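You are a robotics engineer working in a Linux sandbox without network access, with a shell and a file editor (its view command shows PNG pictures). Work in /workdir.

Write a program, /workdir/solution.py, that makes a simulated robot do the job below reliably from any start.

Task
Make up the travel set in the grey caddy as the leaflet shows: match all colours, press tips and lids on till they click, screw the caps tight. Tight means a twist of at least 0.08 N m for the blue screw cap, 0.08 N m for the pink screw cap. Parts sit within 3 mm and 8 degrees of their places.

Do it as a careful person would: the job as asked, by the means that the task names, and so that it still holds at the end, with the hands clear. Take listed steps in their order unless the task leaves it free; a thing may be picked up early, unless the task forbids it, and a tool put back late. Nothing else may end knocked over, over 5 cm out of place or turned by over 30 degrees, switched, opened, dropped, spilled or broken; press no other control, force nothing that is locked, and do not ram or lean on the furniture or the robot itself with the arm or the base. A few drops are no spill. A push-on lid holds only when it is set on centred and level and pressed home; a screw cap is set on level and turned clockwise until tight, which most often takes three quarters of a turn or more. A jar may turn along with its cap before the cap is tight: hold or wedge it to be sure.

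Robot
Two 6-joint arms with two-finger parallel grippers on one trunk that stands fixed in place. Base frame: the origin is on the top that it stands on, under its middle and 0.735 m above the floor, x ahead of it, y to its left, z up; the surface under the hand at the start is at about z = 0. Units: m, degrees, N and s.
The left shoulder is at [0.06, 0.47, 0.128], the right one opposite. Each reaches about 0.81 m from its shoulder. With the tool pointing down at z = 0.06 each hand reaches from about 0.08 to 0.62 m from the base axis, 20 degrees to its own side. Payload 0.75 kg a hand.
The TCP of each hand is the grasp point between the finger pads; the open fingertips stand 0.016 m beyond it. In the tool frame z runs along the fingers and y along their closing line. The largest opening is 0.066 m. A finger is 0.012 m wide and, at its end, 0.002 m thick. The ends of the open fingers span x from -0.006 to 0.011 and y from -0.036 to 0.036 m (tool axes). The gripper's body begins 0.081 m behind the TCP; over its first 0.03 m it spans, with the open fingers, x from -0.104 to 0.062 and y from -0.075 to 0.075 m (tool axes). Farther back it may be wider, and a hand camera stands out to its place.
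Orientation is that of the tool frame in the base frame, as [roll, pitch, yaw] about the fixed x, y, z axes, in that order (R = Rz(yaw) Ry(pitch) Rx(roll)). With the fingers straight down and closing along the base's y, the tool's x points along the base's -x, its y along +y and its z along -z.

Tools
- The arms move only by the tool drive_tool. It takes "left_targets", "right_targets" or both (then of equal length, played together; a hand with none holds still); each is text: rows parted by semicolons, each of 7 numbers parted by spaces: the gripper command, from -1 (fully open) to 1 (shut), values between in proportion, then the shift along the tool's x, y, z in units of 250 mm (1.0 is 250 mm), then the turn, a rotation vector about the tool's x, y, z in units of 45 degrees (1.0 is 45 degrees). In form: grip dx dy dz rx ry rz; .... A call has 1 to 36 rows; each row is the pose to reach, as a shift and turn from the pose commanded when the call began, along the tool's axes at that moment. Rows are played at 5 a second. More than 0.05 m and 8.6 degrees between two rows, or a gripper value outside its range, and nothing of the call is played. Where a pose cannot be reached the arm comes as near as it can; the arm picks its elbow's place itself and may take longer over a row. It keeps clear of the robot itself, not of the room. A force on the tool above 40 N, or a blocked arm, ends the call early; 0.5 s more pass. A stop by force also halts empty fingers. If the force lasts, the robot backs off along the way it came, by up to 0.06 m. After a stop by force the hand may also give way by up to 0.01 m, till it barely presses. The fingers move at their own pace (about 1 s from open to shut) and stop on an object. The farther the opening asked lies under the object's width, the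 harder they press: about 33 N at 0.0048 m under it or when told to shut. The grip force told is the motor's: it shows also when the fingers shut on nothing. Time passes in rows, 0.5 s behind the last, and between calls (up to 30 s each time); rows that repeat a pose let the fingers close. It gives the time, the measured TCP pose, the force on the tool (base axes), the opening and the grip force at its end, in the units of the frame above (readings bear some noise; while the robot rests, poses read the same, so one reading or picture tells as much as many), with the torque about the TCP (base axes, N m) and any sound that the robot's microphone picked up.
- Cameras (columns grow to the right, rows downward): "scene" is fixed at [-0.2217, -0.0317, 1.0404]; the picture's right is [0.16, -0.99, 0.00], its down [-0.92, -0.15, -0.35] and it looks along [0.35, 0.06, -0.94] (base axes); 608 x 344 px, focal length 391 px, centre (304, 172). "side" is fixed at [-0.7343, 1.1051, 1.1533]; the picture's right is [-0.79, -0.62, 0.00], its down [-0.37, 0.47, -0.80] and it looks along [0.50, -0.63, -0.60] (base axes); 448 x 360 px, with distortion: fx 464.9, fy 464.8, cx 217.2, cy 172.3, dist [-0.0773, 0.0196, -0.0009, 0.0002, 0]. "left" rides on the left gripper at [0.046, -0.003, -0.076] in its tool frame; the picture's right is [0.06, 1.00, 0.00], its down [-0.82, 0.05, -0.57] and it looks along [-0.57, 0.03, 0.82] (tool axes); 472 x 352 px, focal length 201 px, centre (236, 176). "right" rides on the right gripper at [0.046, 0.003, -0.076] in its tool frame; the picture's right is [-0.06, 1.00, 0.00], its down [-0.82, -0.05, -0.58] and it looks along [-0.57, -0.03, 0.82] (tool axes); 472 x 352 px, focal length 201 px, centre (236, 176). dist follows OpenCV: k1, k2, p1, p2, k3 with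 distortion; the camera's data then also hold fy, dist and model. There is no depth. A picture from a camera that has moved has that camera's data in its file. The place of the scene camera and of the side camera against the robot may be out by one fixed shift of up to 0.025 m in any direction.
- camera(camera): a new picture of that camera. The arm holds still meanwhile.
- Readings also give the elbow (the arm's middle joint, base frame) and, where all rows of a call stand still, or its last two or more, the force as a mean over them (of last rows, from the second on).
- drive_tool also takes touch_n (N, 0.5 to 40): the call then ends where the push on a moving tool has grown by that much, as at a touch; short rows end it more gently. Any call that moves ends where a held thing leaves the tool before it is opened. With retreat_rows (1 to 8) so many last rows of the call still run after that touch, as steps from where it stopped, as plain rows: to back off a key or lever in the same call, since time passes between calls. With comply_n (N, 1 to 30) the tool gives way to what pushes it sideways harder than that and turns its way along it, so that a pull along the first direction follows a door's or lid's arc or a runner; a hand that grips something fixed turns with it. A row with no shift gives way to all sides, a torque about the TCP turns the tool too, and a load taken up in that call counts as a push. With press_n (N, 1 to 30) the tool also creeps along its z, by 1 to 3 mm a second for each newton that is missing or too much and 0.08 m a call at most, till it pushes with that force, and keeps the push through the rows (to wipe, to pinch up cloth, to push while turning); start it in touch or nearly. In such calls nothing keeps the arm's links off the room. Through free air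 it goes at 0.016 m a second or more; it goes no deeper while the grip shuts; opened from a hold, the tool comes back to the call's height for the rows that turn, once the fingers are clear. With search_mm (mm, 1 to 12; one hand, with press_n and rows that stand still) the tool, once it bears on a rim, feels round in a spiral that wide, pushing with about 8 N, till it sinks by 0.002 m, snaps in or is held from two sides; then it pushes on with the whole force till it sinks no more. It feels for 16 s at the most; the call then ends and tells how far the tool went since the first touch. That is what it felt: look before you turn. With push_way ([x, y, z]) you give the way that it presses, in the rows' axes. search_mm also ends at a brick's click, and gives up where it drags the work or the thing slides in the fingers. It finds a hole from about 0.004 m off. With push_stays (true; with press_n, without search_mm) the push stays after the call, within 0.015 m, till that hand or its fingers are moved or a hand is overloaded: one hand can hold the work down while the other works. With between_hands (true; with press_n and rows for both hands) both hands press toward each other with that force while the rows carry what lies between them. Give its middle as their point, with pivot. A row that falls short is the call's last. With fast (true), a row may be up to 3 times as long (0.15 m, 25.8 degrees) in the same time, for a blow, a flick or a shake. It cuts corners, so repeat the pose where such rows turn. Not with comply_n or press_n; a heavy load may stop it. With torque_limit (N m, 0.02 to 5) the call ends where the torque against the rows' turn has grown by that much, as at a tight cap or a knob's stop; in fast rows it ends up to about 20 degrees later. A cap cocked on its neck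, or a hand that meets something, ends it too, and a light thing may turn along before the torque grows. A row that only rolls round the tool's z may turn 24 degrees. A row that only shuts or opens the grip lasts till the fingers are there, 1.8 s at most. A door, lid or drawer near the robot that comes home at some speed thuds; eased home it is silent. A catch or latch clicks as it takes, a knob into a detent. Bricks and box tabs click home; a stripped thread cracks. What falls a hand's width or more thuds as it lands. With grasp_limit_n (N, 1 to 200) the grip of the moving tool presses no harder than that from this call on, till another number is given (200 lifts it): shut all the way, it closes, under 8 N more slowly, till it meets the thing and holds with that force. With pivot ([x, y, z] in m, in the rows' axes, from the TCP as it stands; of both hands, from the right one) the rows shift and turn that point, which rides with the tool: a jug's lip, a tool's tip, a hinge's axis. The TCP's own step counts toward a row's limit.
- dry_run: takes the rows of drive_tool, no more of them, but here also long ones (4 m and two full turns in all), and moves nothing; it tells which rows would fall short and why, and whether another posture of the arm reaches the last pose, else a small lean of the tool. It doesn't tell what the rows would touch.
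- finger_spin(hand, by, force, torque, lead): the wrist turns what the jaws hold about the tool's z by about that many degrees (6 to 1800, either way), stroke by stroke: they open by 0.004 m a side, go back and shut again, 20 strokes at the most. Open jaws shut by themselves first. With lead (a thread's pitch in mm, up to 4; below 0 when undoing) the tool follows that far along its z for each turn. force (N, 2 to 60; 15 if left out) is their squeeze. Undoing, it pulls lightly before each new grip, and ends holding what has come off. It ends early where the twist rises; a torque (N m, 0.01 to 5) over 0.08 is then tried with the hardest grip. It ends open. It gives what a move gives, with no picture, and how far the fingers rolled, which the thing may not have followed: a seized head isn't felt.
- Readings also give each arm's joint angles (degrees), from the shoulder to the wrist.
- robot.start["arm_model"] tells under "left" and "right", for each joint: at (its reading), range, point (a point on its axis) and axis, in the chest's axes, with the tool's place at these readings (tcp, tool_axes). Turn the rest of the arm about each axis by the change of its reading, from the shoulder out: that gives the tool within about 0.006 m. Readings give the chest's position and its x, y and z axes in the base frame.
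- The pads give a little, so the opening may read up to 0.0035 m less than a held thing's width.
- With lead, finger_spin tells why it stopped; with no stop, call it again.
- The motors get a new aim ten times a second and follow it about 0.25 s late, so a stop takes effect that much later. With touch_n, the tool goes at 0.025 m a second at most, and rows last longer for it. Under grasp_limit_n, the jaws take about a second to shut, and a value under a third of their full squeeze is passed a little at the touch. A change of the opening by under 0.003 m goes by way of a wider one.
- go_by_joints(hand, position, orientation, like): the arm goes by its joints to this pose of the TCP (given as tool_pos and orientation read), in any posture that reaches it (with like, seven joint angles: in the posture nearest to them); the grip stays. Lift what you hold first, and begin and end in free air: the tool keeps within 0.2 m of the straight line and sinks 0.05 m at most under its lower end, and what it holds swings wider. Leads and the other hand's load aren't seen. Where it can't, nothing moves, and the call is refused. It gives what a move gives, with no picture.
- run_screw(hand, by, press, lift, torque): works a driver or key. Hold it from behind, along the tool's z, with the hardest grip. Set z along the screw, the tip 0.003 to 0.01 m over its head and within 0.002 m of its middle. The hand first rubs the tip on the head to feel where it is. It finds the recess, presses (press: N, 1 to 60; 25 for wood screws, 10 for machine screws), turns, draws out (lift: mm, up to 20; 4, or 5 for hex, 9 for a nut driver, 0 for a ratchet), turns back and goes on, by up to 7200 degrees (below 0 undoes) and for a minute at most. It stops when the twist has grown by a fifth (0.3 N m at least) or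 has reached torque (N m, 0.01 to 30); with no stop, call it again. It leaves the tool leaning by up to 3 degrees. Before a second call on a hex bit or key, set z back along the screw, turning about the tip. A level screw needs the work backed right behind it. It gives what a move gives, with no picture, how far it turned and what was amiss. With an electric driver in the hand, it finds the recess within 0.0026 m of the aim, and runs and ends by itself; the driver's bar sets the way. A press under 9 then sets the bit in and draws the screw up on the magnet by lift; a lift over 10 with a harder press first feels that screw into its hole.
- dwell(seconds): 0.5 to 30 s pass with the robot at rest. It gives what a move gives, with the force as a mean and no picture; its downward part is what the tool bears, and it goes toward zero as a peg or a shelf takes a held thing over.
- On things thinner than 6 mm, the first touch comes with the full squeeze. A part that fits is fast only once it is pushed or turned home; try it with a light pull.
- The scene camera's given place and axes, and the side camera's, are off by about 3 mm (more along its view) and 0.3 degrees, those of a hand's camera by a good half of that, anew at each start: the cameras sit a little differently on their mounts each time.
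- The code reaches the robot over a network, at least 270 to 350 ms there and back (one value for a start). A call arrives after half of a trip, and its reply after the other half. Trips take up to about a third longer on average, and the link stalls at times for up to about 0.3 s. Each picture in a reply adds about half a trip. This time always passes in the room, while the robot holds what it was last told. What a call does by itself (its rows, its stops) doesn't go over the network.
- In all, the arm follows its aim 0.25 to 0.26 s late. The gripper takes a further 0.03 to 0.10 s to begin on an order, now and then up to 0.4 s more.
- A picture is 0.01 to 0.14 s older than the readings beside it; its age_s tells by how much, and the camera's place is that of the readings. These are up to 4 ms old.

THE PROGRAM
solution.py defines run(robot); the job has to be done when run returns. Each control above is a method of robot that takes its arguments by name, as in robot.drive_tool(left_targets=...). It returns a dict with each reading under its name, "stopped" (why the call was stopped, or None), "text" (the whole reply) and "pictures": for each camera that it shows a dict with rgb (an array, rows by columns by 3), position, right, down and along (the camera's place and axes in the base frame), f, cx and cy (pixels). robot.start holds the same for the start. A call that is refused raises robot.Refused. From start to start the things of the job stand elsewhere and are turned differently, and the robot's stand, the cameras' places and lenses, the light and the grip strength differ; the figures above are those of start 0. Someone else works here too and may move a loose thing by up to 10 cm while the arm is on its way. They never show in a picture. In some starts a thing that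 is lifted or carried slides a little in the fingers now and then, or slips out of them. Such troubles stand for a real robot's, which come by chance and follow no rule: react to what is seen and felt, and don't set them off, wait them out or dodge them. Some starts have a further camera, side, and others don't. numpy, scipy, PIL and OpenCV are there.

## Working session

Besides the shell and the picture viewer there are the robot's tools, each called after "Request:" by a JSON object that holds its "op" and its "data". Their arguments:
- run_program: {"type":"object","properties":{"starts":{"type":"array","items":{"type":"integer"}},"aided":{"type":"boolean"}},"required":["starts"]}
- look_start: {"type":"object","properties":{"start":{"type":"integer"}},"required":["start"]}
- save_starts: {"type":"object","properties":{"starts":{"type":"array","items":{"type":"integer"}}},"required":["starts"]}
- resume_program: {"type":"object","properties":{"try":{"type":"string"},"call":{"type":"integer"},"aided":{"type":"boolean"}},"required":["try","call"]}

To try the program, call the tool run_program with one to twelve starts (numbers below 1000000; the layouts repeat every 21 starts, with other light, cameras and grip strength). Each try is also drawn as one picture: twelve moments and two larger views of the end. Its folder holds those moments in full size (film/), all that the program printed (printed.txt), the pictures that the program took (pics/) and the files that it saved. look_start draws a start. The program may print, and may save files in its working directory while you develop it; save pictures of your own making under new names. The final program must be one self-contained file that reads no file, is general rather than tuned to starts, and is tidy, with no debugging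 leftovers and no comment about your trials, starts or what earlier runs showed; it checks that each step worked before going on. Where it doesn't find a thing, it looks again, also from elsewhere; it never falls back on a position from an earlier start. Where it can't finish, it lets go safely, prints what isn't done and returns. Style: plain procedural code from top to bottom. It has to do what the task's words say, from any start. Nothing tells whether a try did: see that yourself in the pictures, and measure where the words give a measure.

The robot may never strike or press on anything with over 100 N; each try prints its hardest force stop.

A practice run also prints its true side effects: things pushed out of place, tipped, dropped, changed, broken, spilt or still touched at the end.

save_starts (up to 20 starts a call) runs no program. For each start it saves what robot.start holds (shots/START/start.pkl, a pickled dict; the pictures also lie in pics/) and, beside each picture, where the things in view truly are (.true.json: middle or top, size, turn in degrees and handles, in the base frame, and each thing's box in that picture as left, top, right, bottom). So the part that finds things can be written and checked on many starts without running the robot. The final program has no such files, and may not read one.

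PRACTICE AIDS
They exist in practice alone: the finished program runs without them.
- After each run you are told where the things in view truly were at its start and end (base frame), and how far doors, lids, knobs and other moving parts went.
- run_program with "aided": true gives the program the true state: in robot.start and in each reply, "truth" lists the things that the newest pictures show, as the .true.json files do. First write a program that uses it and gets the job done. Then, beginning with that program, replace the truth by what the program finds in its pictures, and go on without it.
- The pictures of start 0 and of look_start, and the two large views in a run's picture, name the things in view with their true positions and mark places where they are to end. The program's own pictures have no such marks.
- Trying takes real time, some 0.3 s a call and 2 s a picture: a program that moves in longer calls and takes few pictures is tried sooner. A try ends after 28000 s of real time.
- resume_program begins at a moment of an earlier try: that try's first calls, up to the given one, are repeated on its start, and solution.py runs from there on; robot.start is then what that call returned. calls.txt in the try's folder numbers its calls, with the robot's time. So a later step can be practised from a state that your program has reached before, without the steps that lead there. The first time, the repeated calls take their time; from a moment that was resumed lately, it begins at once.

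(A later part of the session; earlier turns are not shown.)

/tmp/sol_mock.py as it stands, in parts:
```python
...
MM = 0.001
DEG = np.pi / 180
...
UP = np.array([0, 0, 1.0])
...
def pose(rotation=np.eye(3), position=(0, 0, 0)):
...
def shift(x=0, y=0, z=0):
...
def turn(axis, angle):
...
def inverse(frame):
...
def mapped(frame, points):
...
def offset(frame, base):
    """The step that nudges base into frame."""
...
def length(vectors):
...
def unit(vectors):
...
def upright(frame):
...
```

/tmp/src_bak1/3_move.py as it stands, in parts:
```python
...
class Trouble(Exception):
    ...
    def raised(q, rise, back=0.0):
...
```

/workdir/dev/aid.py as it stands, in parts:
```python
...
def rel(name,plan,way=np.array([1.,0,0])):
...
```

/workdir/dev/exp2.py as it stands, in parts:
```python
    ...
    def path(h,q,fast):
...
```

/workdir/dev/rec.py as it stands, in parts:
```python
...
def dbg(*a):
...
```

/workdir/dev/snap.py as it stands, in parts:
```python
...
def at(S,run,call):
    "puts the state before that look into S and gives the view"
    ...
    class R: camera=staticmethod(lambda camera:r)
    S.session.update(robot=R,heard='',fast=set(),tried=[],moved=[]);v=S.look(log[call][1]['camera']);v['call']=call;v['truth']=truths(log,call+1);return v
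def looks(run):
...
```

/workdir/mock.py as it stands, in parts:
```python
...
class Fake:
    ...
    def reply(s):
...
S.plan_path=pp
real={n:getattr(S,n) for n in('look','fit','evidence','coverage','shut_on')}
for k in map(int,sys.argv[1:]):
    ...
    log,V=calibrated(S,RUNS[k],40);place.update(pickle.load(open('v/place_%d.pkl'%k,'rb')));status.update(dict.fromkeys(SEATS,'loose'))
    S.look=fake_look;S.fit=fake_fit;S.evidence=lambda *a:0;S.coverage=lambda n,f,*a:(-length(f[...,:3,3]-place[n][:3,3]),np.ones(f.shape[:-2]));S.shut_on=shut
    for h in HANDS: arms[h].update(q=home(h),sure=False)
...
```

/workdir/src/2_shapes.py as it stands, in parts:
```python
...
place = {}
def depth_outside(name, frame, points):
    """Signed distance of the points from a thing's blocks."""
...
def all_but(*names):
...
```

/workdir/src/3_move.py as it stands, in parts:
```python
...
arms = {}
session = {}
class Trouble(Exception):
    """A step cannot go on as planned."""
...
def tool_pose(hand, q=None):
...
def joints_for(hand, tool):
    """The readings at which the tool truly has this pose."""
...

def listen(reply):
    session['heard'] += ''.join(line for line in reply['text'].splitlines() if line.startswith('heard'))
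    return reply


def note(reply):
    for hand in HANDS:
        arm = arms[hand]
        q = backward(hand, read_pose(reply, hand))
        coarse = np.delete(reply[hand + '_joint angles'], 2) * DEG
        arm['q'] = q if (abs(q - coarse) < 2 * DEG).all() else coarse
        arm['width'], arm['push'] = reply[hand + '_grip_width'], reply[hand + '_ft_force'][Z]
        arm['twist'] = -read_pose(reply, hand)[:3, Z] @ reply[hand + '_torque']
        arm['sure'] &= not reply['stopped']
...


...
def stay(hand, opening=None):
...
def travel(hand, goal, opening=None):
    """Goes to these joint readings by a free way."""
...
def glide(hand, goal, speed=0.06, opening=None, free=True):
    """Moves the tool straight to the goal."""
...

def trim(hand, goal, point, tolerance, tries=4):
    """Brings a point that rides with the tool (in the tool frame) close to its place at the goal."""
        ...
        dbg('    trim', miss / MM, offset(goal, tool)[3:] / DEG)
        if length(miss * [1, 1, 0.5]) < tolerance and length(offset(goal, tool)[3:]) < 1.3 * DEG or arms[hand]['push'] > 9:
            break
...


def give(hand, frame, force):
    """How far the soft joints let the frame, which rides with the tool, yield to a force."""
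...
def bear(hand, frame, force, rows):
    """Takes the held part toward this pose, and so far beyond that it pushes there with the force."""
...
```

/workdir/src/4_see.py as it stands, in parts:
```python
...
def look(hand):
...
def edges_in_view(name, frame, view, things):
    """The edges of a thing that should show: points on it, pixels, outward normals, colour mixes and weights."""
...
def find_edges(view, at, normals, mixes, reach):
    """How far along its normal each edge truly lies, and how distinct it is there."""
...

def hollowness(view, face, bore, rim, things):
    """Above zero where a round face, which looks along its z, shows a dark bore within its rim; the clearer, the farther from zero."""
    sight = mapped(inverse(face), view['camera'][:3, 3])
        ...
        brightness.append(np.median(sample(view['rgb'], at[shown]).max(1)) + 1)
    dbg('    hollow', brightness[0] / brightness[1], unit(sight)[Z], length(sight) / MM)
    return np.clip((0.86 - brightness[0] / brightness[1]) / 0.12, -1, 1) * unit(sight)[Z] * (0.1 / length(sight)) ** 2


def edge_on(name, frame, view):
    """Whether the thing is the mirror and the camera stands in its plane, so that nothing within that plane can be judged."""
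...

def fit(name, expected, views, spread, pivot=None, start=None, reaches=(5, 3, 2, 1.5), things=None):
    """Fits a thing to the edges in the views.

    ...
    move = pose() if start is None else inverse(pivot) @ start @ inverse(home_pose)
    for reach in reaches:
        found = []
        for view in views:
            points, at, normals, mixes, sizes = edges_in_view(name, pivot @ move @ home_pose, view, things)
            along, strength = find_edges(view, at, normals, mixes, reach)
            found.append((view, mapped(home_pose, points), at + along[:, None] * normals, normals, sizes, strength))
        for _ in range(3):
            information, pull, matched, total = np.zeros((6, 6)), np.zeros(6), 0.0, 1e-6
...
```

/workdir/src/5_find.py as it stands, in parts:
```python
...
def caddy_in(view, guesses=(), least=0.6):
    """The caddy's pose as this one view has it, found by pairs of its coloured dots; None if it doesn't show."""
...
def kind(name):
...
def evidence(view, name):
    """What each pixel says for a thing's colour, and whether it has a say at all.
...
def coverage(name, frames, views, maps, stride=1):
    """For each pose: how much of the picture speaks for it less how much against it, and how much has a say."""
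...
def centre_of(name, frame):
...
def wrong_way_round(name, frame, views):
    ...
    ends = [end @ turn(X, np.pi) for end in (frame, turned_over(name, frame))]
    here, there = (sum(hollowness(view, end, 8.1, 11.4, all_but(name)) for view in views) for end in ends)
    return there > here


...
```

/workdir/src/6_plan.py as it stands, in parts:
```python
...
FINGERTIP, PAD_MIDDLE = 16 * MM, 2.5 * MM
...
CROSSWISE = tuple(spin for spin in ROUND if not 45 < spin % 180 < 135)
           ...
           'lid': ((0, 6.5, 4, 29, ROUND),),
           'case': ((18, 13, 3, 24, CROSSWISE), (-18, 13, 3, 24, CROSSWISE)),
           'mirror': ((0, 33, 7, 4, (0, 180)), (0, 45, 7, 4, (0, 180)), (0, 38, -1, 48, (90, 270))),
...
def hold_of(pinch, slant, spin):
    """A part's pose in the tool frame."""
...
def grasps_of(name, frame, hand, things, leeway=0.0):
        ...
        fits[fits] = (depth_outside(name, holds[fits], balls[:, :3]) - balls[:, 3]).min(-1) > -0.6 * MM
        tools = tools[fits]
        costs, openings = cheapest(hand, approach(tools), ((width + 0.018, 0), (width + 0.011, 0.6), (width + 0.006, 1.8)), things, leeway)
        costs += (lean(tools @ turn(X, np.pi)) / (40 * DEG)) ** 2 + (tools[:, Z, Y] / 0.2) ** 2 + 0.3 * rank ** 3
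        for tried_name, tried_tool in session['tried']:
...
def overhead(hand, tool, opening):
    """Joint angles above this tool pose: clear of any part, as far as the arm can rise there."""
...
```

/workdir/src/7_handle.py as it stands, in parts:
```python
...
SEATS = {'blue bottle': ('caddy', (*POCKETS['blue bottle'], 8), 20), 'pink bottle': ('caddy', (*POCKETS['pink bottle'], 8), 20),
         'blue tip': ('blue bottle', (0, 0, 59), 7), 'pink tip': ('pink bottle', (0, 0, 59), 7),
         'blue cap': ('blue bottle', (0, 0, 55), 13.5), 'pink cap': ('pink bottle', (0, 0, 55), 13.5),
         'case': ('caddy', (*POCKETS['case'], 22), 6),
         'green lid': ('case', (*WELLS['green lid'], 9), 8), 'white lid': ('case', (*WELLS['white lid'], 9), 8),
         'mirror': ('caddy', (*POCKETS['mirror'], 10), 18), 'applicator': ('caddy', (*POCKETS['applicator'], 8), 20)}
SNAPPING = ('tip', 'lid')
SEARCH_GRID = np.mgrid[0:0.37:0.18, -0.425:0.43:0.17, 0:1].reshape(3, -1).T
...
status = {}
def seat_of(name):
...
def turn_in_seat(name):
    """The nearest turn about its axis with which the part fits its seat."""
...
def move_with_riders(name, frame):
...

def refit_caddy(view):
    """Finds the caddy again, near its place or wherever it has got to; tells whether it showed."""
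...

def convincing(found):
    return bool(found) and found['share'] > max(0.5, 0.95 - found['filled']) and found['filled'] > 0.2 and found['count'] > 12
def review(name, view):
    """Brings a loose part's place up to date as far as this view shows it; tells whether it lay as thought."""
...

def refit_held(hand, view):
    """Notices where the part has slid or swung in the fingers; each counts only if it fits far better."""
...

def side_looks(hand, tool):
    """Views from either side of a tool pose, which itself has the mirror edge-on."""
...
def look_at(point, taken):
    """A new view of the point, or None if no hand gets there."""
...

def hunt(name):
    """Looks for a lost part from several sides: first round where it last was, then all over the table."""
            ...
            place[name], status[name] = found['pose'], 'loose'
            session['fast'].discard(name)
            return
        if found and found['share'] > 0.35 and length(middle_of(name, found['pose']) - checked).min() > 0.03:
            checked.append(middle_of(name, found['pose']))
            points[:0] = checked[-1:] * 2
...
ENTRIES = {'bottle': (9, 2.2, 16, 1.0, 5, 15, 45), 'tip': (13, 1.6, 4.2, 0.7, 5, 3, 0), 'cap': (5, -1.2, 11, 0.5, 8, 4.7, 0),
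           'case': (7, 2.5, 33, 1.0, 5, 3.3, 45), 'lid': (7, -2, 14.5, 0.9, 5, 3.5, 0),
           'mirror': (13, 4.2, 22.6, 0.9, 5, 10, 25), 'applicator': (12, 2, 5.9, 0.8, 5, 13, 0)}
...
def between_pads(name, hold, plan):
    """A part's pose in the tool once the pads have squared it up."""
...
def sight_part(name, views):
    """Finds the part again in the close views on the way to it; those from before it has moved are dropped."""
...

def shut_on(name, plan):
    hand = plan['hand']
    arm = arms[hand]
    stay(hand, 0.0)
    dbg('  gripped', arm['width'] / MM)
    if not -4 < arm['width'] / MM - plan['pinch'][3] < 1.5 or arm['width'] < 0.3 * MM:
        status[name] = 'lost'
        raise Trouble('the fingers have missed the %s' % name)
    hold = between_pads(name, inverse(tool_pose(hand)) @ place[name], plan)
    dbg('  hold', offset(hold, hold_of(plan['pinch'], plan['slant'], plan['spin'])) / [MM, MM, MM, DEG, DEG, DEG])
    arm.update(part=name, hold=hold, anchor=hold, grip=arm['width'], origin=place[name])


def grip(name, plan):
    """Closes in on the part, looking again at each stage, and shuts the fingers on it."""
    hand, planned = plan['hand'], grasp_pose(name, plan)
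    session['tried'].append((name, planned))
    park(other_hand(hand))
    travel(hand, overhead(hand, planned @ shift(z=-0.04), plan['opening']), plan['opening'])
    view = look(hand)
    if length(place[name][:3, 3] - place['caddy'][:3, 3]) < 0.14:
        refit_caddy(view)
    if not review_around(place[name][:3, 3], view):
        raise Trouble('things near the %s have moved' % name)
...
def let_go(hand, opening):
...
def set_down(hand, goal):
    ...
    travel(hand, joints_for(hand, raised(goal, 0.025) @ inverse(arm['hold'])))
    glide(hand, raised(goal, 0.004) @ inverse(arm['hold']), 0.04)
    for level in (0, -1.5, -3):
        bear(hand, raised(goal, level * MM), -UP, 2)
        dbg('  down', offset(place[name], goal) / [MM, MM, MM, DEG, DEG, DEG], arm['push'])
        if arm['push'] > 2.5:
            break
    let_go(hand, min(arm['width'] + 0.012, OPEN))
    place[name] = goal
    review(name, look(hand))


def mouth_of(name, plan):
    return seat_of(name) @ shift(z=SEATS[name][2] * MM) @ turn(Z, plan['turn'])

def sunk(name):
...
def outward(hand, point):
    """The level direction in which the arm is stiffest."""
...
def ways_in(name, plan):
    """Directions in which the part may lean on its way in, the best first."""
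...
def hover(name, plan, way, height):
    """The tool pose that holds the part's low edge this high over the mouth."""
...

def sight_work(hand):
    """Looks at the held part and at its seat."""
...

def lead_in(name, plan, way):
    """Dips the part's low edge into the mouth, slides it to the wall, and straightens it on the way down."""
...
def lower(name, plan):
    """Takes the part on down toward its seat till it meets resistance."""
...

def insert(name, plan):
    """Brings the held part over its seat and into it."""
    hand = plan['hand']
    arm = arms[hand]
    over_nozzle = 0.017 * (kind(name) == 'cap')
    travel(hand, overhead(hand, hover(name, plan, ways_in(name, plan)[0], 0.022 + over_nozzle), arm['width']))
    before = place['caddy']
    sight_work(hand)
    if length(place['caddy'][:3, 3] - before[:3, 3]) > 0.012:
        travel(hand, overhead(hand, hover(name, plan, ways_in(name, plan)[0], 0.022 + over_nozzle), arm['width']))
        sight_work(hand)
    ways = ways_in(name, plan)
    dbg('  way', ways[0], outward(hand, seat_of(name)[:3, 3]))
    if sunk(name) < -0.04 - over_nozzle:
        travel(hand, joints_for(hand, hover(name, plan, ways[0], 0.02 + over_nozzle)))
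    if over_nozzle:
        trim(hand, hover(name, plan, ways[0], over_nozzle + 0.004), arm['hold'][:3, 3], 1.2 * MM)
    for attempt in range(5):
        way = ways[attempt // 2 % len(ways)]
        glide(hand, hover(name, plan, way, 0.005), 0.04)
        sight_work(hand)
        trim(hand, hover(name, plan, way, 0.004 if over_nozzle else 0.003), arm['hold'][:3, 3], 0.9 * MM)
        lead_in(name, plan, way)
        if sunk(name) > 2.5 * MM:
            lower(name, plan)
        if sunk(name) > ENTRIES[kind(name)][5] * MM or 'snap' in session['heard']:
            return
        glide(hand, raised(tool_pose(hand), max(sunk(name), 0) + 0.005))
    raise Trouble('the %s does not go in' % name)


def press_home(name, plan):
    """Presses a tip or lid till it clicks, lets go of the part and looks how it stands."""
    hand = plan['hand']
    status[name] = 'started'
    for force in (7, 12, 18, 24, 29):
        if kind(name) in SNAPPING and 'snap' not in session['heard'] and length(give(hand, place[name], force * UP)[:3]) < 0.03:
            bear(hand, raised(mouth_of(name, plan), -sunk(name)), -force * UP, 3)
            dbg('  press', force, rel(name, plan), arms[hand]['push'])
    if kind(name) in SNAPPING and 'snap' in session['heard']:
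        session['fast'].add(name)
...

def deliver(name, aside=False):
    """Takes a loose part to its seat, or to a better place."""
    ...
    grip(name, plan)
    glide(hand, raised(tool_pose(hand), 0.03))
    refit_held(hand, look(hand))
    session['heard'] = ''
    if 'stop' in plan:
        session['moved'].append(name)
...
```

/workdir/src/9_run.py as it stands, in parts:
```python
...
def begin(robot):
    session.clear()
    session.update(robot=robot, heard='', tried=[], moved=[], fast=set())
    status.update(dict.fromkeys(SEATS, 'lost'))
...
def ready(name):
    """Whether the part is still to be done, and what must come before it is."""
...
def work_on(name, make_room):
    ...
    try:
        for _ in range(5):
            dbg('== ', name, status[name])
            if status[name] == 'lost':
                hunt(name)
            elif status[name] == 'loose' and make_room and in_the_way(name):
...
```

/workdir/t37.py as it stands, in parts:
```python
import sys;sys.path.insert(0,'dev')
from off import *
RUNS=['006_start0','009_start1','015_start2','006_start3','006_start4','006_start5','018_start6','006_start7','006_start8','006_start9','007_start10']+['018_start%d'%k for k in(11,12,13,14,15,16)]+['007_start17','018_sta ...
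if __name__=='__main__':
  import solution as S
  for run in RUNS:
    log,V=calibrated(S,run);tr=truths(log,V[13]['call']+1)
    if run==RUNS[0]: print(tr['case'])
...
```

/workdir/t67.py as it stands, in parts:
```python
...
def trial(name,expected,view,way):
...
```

```bash
cd /workdir && cat > /tmp/ed.py <<'E'
import sys
def sub(f,old,new,n=1):
    p='/workdir/src/'+f;s=open(p).read()
    assert s.count(old)==n,(f,s.count(old),old[:60])
    open(p,'w').write(s.replace(old,new))
def between(f,a,b,new):
    p='/workdir/src/'+f;s=open(p).read()
    assert s.count(a)==1,(f,a,s.count(a));i=s.index(a);j=s.index(b,i+1)
    open(p,'w').write(s[:i]+new+s[j:])
E
cat > /tmp/e1.py <<'E'
import sys;sys.path.insert(0,'/tmp')
from ed import *
between('3_move.py','def listen(reply):','def note(reply):','''def listen(reply):
    """The tip or lid at work is fast when it is heard to snap, and has come out again when it is heard to pop."""
    heard = ''.join(line for line in reply['text'].splitlines() if line.startswith('heard'))
    name = session['work'].replace('cap', 'tip')
    if 'snap' in heard and kind(name) in SNAPPING:
        session['fast'].add(name)
    if 'pop' in heard and name in session['fast']:
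        session['fast'].remove(name)
        status[name] = 'lost' if status[name] == 'done' else status[name]
    return reply


''')
sub('3_move.py',"length(miss * [1, 1, 0.5]) < tolerance and length(offset(goal, tool)[3:]) < 1.3 * DEG or arms[hand]['push'] > 9:",
 "length(miss * [1, 1, 0.7]) < tolerance and length(offset(goal, tool)[3:]) < 1.3 * DEG or touching(hand):")
sub('3_move.py','''def trim(hand, goal''','''def touching(hand):
    return arms[hand]['push'] > 4.5


def trim(hand, goal''')
sub('4_see.py','''def hollowness(view, face, bore, rim, things):
    """Above zero where a round face, which looks along its z, shows a dark bore within its rim; the clearer, the farther from zero."""''',
'''def hollowness(view, face, bore, rim, shade, things):
    """Above zero where a round face, which looks along its z, is darker than shade within its rim; the clearer, the farther from zero."""''')
sub('4_see.py',"    dbg('    hollow', brightness[0] / brightness[1], unit(sight)[Z], length(sight) / MM)\n","")
sub('4_see.py',"(0.86 - brightness","(shade - brightness")
sub('5_find.py',"hollowness(view, end, 8.1, 11.4, all_but(name))","hollowness(view, end, 8.1, 11.4, 0.86, all_but(name))")
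sub('4_see.py','''reaches=(5, 3, 2, 1.5), things=None):
    """Fits a thing to the edges in the views.''','''reaches=(5, 3, 2, 1.5), things=None, riders=()):
    """Fits a thing, together with these riders, to the edges in the views.''')
sub('4_see.py','''    for reach in reaches:
        found = []
        for view in views:
            points, at, normals, mixes, sizes = edges_in_view(name, pivot @ move @ home_pose, view, things)
            along, strength = find_edges(view, at, normals, mixes, reach)
            found.append((view, mapped(home_pose, points), at + along[:, None] * normals, normals, sizes, strength))
''','''    members = {name: home_pose, **{rider: home_pose @ inverse(place[name]) @ place[rider] for rider in riders}}
    for reach in reaches:
        found = []
        for view in views:
            for member, frame in members.items():
                points, at, normals, mixes, sizes = edges_in_view(member, pivot @ move @ frame, view, things)
                along, strength = find_edges(view, at, normals, mixes, reach)
                found.append((view, mapped(frame, points), at + along[:, None] * normals, normals, sizes, strength))
''')
between('7_handle.py','def refit_caddy(view):','def convincing(found):','''def refit_caddy(view, riders=()):
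    """Finds the caddy again, near its place or wherever it has got to; tells whether it showed."""
    before, trials = place['caddy'], []
    for afar in (False, True):
        if afar:
            found = trials[0]['share'] < 0.65 and caddy_in(view, least=0.35)
            if not found:
                break
            move_with_riders('caddy', found['pose'])
        level = upright(raised(place['caddy'], -place['caddy'][Z, 3]))
        trials.append(fit('caddy', level, [view], (3, 3, 1, 0.4, 0.4, 2), start=place['caddy'], reaches=(8, 5, 3, 2, 1.5), riders=riders))
        dbg('  caddy', afar, trials[-1]['share'], trials[-1]['count'], trials[-1]['move'])
    found = max(trials, key=lambda trial: trial['count'])
    shown = (found['share'] - 0.4) * found['count'] > 7
    session['caddy gone'] = not shown and (session['caddy gone'] or found['total'] > 60)
    move_with_riders('caddy', found['pose'] if shown else before)
    return shown


def sight_seat(name, view):
    """Finds the caddy and, within the play of its pocket, what the part goes onto; tells whether they showed."""
    hosts = {SEATS[name][0]} - {'caddy'}
    if not refit_caddy(view, hosts):
        return False
    for host in hosts:
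        found = fit(host, seat_of(host) @ turn(Z, turn_in_seat(host)), [view], (0.25, 0.25, 0.1, 0.5, 0.5, 0.5), reaches=(4, 3, 2, 1.5))
        dbg('  host', host, found['share'], found['count'], found['move'])
        move_with_riders(host, found['pose'])
    return True


def height_in_seat(name, view):
    """How far above home the part stands in its seat; None if it doesn't show there."""
    if name not in session['offered'] or status.get(SEATS[name][0], 'done') != 'done' or not sight_seat(name, view):
        return None
    seat = seat_of(name) @ turn(Z, turn_in_seat(name))
    if edge_on(name, seat, view):
        return None
    sliding = kind(name) not in ('cap', *SNAPPING)
    sway = 2 if sliding else 0.7
    trials = [fit(name, raised(seat, height * MM), [view], (0.4, 0.4, 1.5, sway, sway, 0.6), reaches=(3, 2, 1.5))
              for height in np.arange(0, 0.75 * SEATS[name][2], 3)]
    found = max(trials, key=lambda trial: trial['count'] * trial['share'])
    if sliding and found['count'] * found['share'] < 1.3 * trials[0]['count'] * trials[0]['share'] + 4:
        found = trials[0]
    free = fit(name, found['pose'], [view], (3, 3, 3, 6, 6, 6), centre_of(name, found['pose']), reaches=(6, 4, 3, 2, 1.5))
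    dbg('  in seat', name, found['share'], found['count'], 'free', free['count'], free['move'], offset(found['pose'], seat) / [MM, MM, MM, DEG, DEG, DEG])
    frame = found['pose']
    shown = found['share'] > (0.55 if sliding else 0.4) and found['count'] > 8 and free['count'] < 1.4 * found['count'] + 8
    if kind(name) == 'tip':
        # A bare neck has much the outline of a tip, but its bore is dark and it lacks the nozzle.
        bare = hollowness(view, raised(seat, 7 * MM), 4.6, 7.8, 0.72, all_but(name))
        gain, area = coverage(name, seat, [view], [evidence(view, name)])
        frame = frame if shown else raised(seat, 2 * MM)
        shown = (bare < 0 or shown and bare == 0) and gain > -0.6 * area - 8
        dbg('  bare', bare, gain, area)
    if not shown:
        return None
    move_with_riders(name, frame)
    return frame[Z, 3] - seat[Z, 3]


def judge(name, view, leeway=3.5):
    """Sets the part's status if it shows in its seat; tells whether it does."""
    height = height_in_seat(name, view)
    if height is not None:
        home_will_do = kind(name) not in ('cap', *SNAPPING)
        status[name] = 'done' if name in session['fast'] or home_will_do and height < leeway * MM else 'started'
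    return height is not None


''')
between('7_handle.py','def refit_held(hand, view):','def side_looks','''def refit_held(hand, view, way=-UP, slides=(3, 6, 9), swings=()):
    """Follows the held part. It may have slid this way or swung in the fingers, but that counts only if it fits far better."""
    arm = arms[hand]
    name, expected, across = arm['part'], view['tool'] @ arm['anchor'], view['tool'][:3, Y]
    pivot = view['tool'] @ shift(PAD_MIDDLE, 0, 0.011)
    best = fit(name, expected, [view], (0.3, 0.3, 0.1, 0.1, 0.2, 0.3), pivot, reaches=(3, 2, 1.5))
    dbg('  held', name, best['share'], best['count'], best['move'])
    way = unit(way - across * (way @ across))
    track = pose(np.c_[way, across, np.cross(way, across)], pivot[:3, 3])
    slid = [fit(name, shift(*way * slide * MM) @ expected, [view], (2, 0.3, 0.3, 0.1, 0.2, 0.3), track, reaches=(4, 3, 2, 1.5))
            for slide in slides if name != 'mirror']
    swung = [fit(name, expected, [view], (2, 0.3, 4, 0.2, 6, 1), pivot, pivot @ turn(Y, swing * DEG) @ inverse(pivot) @ best['pose'], (7, 5, 3, 2, 1.5))
             for swing in swings]
    for trials, least in ((slid, 0.5), (swung, 0.72)):
        found = max(trials, key=lambda trial: trial['count'] * trial['share'], default=best)
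        if found['share'] > least and found['count'] > 1.3 * best['count'] + 5:
            dbg('  SLID', found['share'], found['count'], offset(found['pose'], expected) / [MM, MM, MM, DEG, DEG, DEG])
            best, arm['anchor'] = found, inverse(view['tool']) @ found['pose']
    place[name], arm['hold'] = best['pose'], inverse(view['tool']) @ best['pose']


def sideways(hand):
    """The level direction along the finger pads."""
    return unit(np.cross(tool_pose(hand)[:3, Y], UP))


''')
sub('7_handle.py','''            session['fast'].discard(name)
            return
''','''            session['fast'].discard(name)
            session['offered'].discard(name)
            return
''')
sub('7_handle.py','''def hunt(name):''','''def hunt_caddy():
    last, views = place['caddy'][:3, 3], []
    for point in [last] * 3 + sorted(SEARCH_GRID, key=lambda point: length(point - last)):
        view = look_at(point, views)
        if view and refit_caddy(view):
            return
        views += [view] * bool(view)
    raise Trouble('the caddy is not to be seen')


def hunt(name):''')
between('7_handle.py','def shut_on(name, plan):','def grip(name, plan):','''def shut_on(name, plan):
    """Shuts the fingers; where they catch a wider rim under the place meant, they try again a little higher."""
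    hand = plan['hand']
    arm = arms[hand]
    stay(hand, 0.0)
    if arm['width'] / MM > plan['pinch'][3] + 1.5 and kind(name) in ('tip', 'case'):
        dbg('  gripped', arm['width'] / MM)
        stay(hand, plan['opening'])
        glide(hand, raised(tool_pose(hand), 0.002))
        sight_part(name, [look(hand)])
        stay(hand, 0.0)
    dbg('  gripped', arm['width'] / MM)
    if not -4 < arm['width'] / MM - plan['pinch'][3] < 1.5 or arm['width'] < 0.3 * MM:
        status[name] = 'lost'
        if arm['width'] < MM:
            session['offered'].discard(name)
        raise Trouble('the fingers have missed the %s' % name)
    hold = between_pads(name, inverse(tool_pose(hand)) @ place[name], plan)
    dbg('  hold', offset(hold, hold_of(plan['pinch'], plan['slant'], plan['spin'])) / [MM, MM, MM, DEG, DEG, DEG])
    arm.update(part=name, hold=hold, anchor=hold, grip=arm['width'], origin=place[name])


''')
sub('7_handle.py','''    glide(hand, raised(goal, 0.004) @ inverse(arm['hold']), 0.04)
    for level in (0, -1.5, -3):
''','''    glide(hand, raised(goal, 0.008) @ inverse(arm['hold']), 0.04)
    for level in (4, 0.5, -1.5, -3):
''')
between('7_handle.py','def sight_work(hand):','def lead_in','''def sight_work(hand, swings=()):
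    """Looks at the held part and at its seat; tells whether the seat showed."""
    view = look(hand)
    refit_held(hand, view, swings=swings)
    shown = sight_seat(arms[hand]['part'], view)
    if session['caddy gone']:
        raise Trouble('the caddy is not where it was')
    return shown


def come_down(name, plan, way):
    """Brings the part close over the mouth; tells whether it has met nothing on the way."""
    hand = plan['hand']
    for height in (0.013, 0.009, 0.005)[2 * (kind(name) != 'cap'):]:
        glide(hand, hover(name, plan, way, height), 0.04)
        if touching(hand):
            return False
    return True


''')
between('7_handle.py','def insert(name, plan):','def deliver(','''def insert(name, plan):
    """Brings the held part over its seat and into it; further tries lean another way and aim a little aside."""
    hand = plan['hand']
    arm = arms[hand]
    over_nozzle = 0.017 * (kind(name) == 'cap')
    session['offered'].add(name)
    for _ in range(2):
        before = place['caddy']
        travel(hand, overhead(hand, hover(name, plan, ways_in(name, plan)[0], 0.022 + over_nozzle), arm['width']))
        shown = sight_work(hand)
        if length(place['caddy'][:3, 3] - before[:3, 3]) < 0.012:
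            break
    ways = ways_in(name, plan)
    dbg('  way', ways[0], outward(hand, seat_of(name)[:3, 3]))
    if sunk(name) < -0.04 - over_nozzle:
        travel(hand, joints_for(hand, hover(name, plan, ways[0], 0.02 + over_nozzle)))
    if not shown:
        glide(hand, hover(name, plan, ways[0], over_nozzle + 0.01))
        sight_work(hand)
    for attempt, aside in enumerate(np.array([0, 0, 2, -2, 3.5, -3.5]) * MM):
        way = ways[attempt % 2 % len(ways)]
        if over_nozzle and sunk(name) < -0.012:
            trim(hand, shift(*sideways(hand) * aside) @ hover(name, plan, way, over_nozzle + 0.004), arm['hold'][:3, 3], 1.2 * MM)
        free = come_down(name, plan, way)
        if not sight_work(hand, (-14, 0, 14) * (attempt > 0)) and not shown:
            raise Trouble('the seat of the %s does not show' % name)
        arm['hold'] = inverse(tool_pose(hand)) @ shift(*sideways(hand) * -aside) @ place[name]
        if free:
            trim(hand, hover(name, plan, way, 0.004 if over_nozzle else 0.003), arm['hold'][:3, 3], 0.9 * MM)
        early = (tool_pose(hand) - hover(name, plan, way, 0))[Z, 3]
        if not touching(hand):
            lead_in(name, plan, way)
        elif 0 < early < 0.008:
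            dbg('  EARLY', early / MM, arm['push'])
            arm['anchor'] = arm['hold'] = inverse(tool_pose(hand)) @ raised(tool_pose(hand) @ arm['anchor'], -early)
        if sunk(name) > 2.5 * MM:
            lower(name, plan)
        if sunk(name) > ENTRIES[kind(name)][5] * MM or name in session['fast']:
            return
        glide(hand, raised(tool_pose(hand), max(sunk(name), 0) + 0.005))
        if not ready(name):
            break
    raise Trouble('the %s does not go in' % name)


def press_home(name, plan):
    """Presses a tip or lid till it clicks, as hard as the arm is stiff enough for, lets go of the part and looks how it stands."""
    hand = plan['hand']
    status[name] = 'started'
    most = min(0.04 / length(give(hand, place[name], UP)[:3]), 29)
    for force in np.unique(np.minimum((7, 12, 18, 24, 29), most)):
        if kind(name) in SNAPPING and name not in session['fast']:
            bear(hand, raised(mouth_of(name, plan), -sunk(name)), -force * UP, 3)
            dbg('  press', force, rel(name, plan), arms[hand]['push'])
    leeway = 3.5 if sunk(name) > (SEATS[name][2] - 3) * MM else 1.5
    let_go(hand, plan['release'])
    if not any(judge(name, view, leeway) for view in (side_looks(hand, tool_pose(hand)) if name == 'mirror' else [look(hand)])):
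        status[name] = 'done' if name in session['fast'] else 'lost'


''')
sub('7_handle.py','''    glide(hand, raised(tool_pose(hand), 0.03))
    refit_held(hand, look(hand))
    session['heard'] = ''
    if 'stop' in plan:''','''    refit_held(hand, look(hand), sideways(hand), (-3, 3))
    glide(hand, raised(tool_pose(hand), 0.03))
    if 'stop' in plan:''')
sub('7_handle.py',"    session['heard'] = ''\n","")
sub('7_handle.py','''    place[name] = goal
    review(''','''    place[name] = goal
    session['offered'].discard(name)
    review(''')
sub('6_plan.py',"((18, 13, 3, 24, CROSSWISE), (-18, 13, 3, 24, CROSSWISE))","((18, 14, 2.5, 24, CROSSWISE), (-18, 14, 2.5, 24, CROSSWISE))")
sub('6_plan.py','''        tools = tools[fits]
''','''        tools = tools[fits]
        tight = -(depth_outside(name, holds[fits], balls[:, :3] + [0, 0, 0.002]) - balls[:, 3]).min(-1) / MM
''')
sub('6_plan.py',"+ 0.3 * rank ** 3","+ 0.3 * rank ** 3 + np.clip(tight - 0.6, 0, 1)")
sub('9_run.py',"heard='', tried=[], moved=[], fast=set())","work='caddy', tried=[], moved=[], offered=set(), fast=set(), **{'caddy gone': False})")
sub('9_run.py','''    try:
        for _ in range(5):
            dbg('== ', name, status[name])
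            if status[name] == 'lost':''','''    session['work'] = name
    try:
        for _ in range(5):
            dbg('== ', name, status[name])
            if session['caddy gone']:
                hunt_caddy()
            elif status[name] == 'lost':''')
E
python /tmp/e1.py && sed -i "s/session\['caddy gone'\]/session['astray']/g; s/, \*\*{'caddy gone': False})/, astray=False)/" src/*.py && sed -i "s/heard='',fast=set()/work='caddy',astray=False,offered=set(S.SEATS),fast=set()/" dev/snap.py && ./build.sh dev/rec.py dev/aid.py; grep -n "heard" src/*.py dev/*.py t37.py mock.py
```

```text
2281 solution.py
src/3_move.py:41:    """The tip or lid at work is fast when it is heard to snap, and has come out again when it is heard to pop."""
src/3_move.py:42:    heard = ''.join(line for line in reply['text'].splitlines() if line.startswith('heard'))
src/3_move.py:44:    if 'snap' in heard and kind(name) in SNAPPING:
src/3_move.py:46:    if 'pop' in heard and name in session['fast']:
dev/x1.py:21:    pick(name,plan);session['heard']=[]
dev/x1.py:26:        if f>5 or session['heard']: break
dev/x1.py:29:            if session['heard']: break
dev/x2.py:20:        if any('crack' in h for h in session['heard']) or total>500: break
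mock.py:27:                    if kind(n) in('tip','lid') and floor-T[2,3]>0.004: s.text='heard: snap'
```

```bash
cd /workdir && cat > /tmp/e2.py <<'E'
import sys;sys.path.insert(0,'/tmp')
from ed import *
sub('7_handle.py',"    return seat_of(name) @ shift(z=SEATS[name][2] * MM) @ turn(Z, plan['turn'])","    return shift(*plan.get('aside', ())) @ seat_of(name) @ shift(z=SEATS[name][2] * MM) @ turn(Z, plan['turn'])")
sub('7_handle.py','''        sight_work(hand)
    for attempt, aside in enumerate(np.array([0, 0, 2, -2, 3.5, -3.5]) * MM):
        way = ways[attempt % 2 % len(ways)]
''','''        shown = sight_work(hand)
    for attempt, aside in enumerate((0, 0, 2, -2, 3.5, -3.5)):
        way, plan['aside'] = ways[attempt % 2 % len(ways)], sideways(hand) * aside * MM
''')
sub('7_handle.py',"trim(hand, shift(*sideways(hand) * aside) @ hover(","trim(hand, hover(")
sub('7_handle.py',"        arm['hold'] = inverse(tool_pose(hand)) @ shift(*sideways(hand) * -aside) @ place[name]\n","")
sub('7_handle.py',"        if arm['push'] > 2.5:\n            break\n    let_go","        if arm['push'] > max(level, 2.5):\n            break\n    let_go")
E
python /tmp/e2.py && ./build.sh dev/rec.py dev/aid.py && grep -n "session" t37.py dev/off.py | head; sed -i "s/real={n:getattr(S,n) for n in('look','fit','evidence','coverage','shut_on')}/real={n:getattr(S,n) for n in('look','fit','evidence','coverage','shut_on','hollowness')}/; s/S.look=fake_look;/S.hollowness=lambda *a:-1;S.look=fake_look;/" mock.py; export OMP_NUM_THREADS=1 OPENBLAS_NUM_THREADS=1; (timeout 500 python mock.py 5 6 2 > /tmp/a.txt 2>&1 & timeout 500 python mock.py 1 9 17 > /tmp/b.txt 2>&1; wait); cat /tmp/a.txt /tmp/b.txt | cut -c1-300
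```

```text
2280 solution.py
dev/off.py:27:            S.session['robot']=R;v=S.look(kw['camera']);v['call']=i;V.append(v)
blue tip: there is no free way for the left arm
5 sim 681 s, 370 calls, 114 looks, cpu 59 [] [('blue tip', Trouble('there is no free way for the left arm'))] [('left', np.int64(13)), ('left', np.int64(13))]
6 sim 651 s, 356 calls, 109 looks, cpu 26 [] [] [('left', np.int64(13)), ('left', np.int64(13))]
2 sim 623 s, 339 calls, 102 looks, cpu 20 [] [] [('left', np.int64(13)), ('left', np.int64(13))]
1 sim 605 s, 335 calls, 101 looks, cpu 22 [] [] [('left', np.int64(13)), ('left', np.int64(13))]
9 sim 637 s, 349 calls, 106 looks, cpu 29 [] [] [('left', np.int64(13)), ('left', np.int64(13))]
17 sim 674 s, 368 calls, 114 looks, cpu 36 [] [] [('left', np.int64(13)), ('left', np.int64(13))]
```

```bash
cd /workdir && cat > t70.py <<'E'
import sys,re;sys.path.insert(0,'dev')
from snap import *
import solution as S,snap
from solution import *
np.set_printoptions(precision=1,suppress=True)
for a in sys.argv[1:]:
    run,c=a.split(':');v=at(S,run,int(c));n=arms[v['hand']]['part'];print(a,n);refit_held(v['hand'],v);print('  ->',sight_seat(n,v),session['astray'])
E
python t70.py 020_start5:196 020_start5:565 020_start5:635 020_start5:323 020_start2:358 020_start6:62 020_start5:352 019_start3:62 019_start3:92
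```

```text
020_start5:196 blue tip
  held blue tip 0.59 39.04 [0.8 0.1 0.0 -0.0 -0.0 0.1]
  caddy False 0.89 37.08 [-1.3 1.8 -0.4 0.2 0.2 0.4]
  host blue bottle 0.00 0.00 [0.0 0.0 0.0 0.0 0.0 0.0]
  -> True False
020_start5:565 blue cap
  held blue cap 0.76 53.68 [0.5 -0.2 0.1 0.0 -0.1 -0.2]
  caddy False 1.00 8.64 [0.1 0.3 -0.1 0.0 -0.0 0.1]
  -> False False
020_start5:635 blue cap
  held blue cap 0.60 53.03 [0.1 0.1 -0.1 0.0 -0.1 -0.2]
  caddy False 0.00 0.00 [0.0 0.0 0.0 0.0 0.0 0.0]
  -> False False
020_start5:323 blue tip
  held blue tip 0.66 44.04 [0.3 -0.1 0.0 0.0 -0.0 0.0]
  caddy False 0.77 138.55 [-0.1 -0.9 -0.3 0.1 0.1 0.2]
  host blue bottle 0.81 54.52 [0.0 0.1 -0.0 0.0 0.0 0.4]
  -> True False
020_start2:358 case
  held case 0.71 181.08 [0.2 -0.0 -0.1 -0.0 0.0 -1.2]
  caddy False 0.52 92.92 [0.7 0.5 -0.0 -0.1 0.3 -0.1]
  -> True False
020_start6:62 blue bottle
  held blue bottle 0.91 80.16 [0.2 -0.1 0.2 0.0 -0.1 -0.1]
  caddy False 0.00 0.00 [0.0 0.0 0.0 0.0 0.0 0.0]
  -> False False
020_start5:352 blue cap
  held blue cap 0.70 52.78 [-0.1 0.1 -0.0 0.0 -0.1 -0.0]
  caddy False 0.76 217.30 [0.0 0.5 -0.2 0.4 0.3 -0.5]
  host blue bottle 0.82 34.50 [-0.3 0.1 0.0 0.6 0.1 -0.0]
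  -> True False
019_start3:62 blue bottle
  held blue bottle 0.59 70.35 [1.4 -0.1 0.1 0.0 0.1 -0.1]
  SLID 0.86 104.97 [0.2 0.2 -3.4 -0.2 0.1 -0.0]
  caddy False 0.94 166.60 [-0.3 0.2 0.3 0.0 0.2 -0.1]
  -> True False
019_start3:92 pink bottle
  held pink bottle 0.49 58.77 [0.9 -0.4 0.1 -0.1 0.3 0.1]
  SLID 0.79 88.53 [-0.6 -0.3 -2.3 -0.3 0.3 0.0]
  caddy False 0.88 202.87 [0.1 -0.1 -0.2 0.1 0.0 0.0]
  -> True False
```

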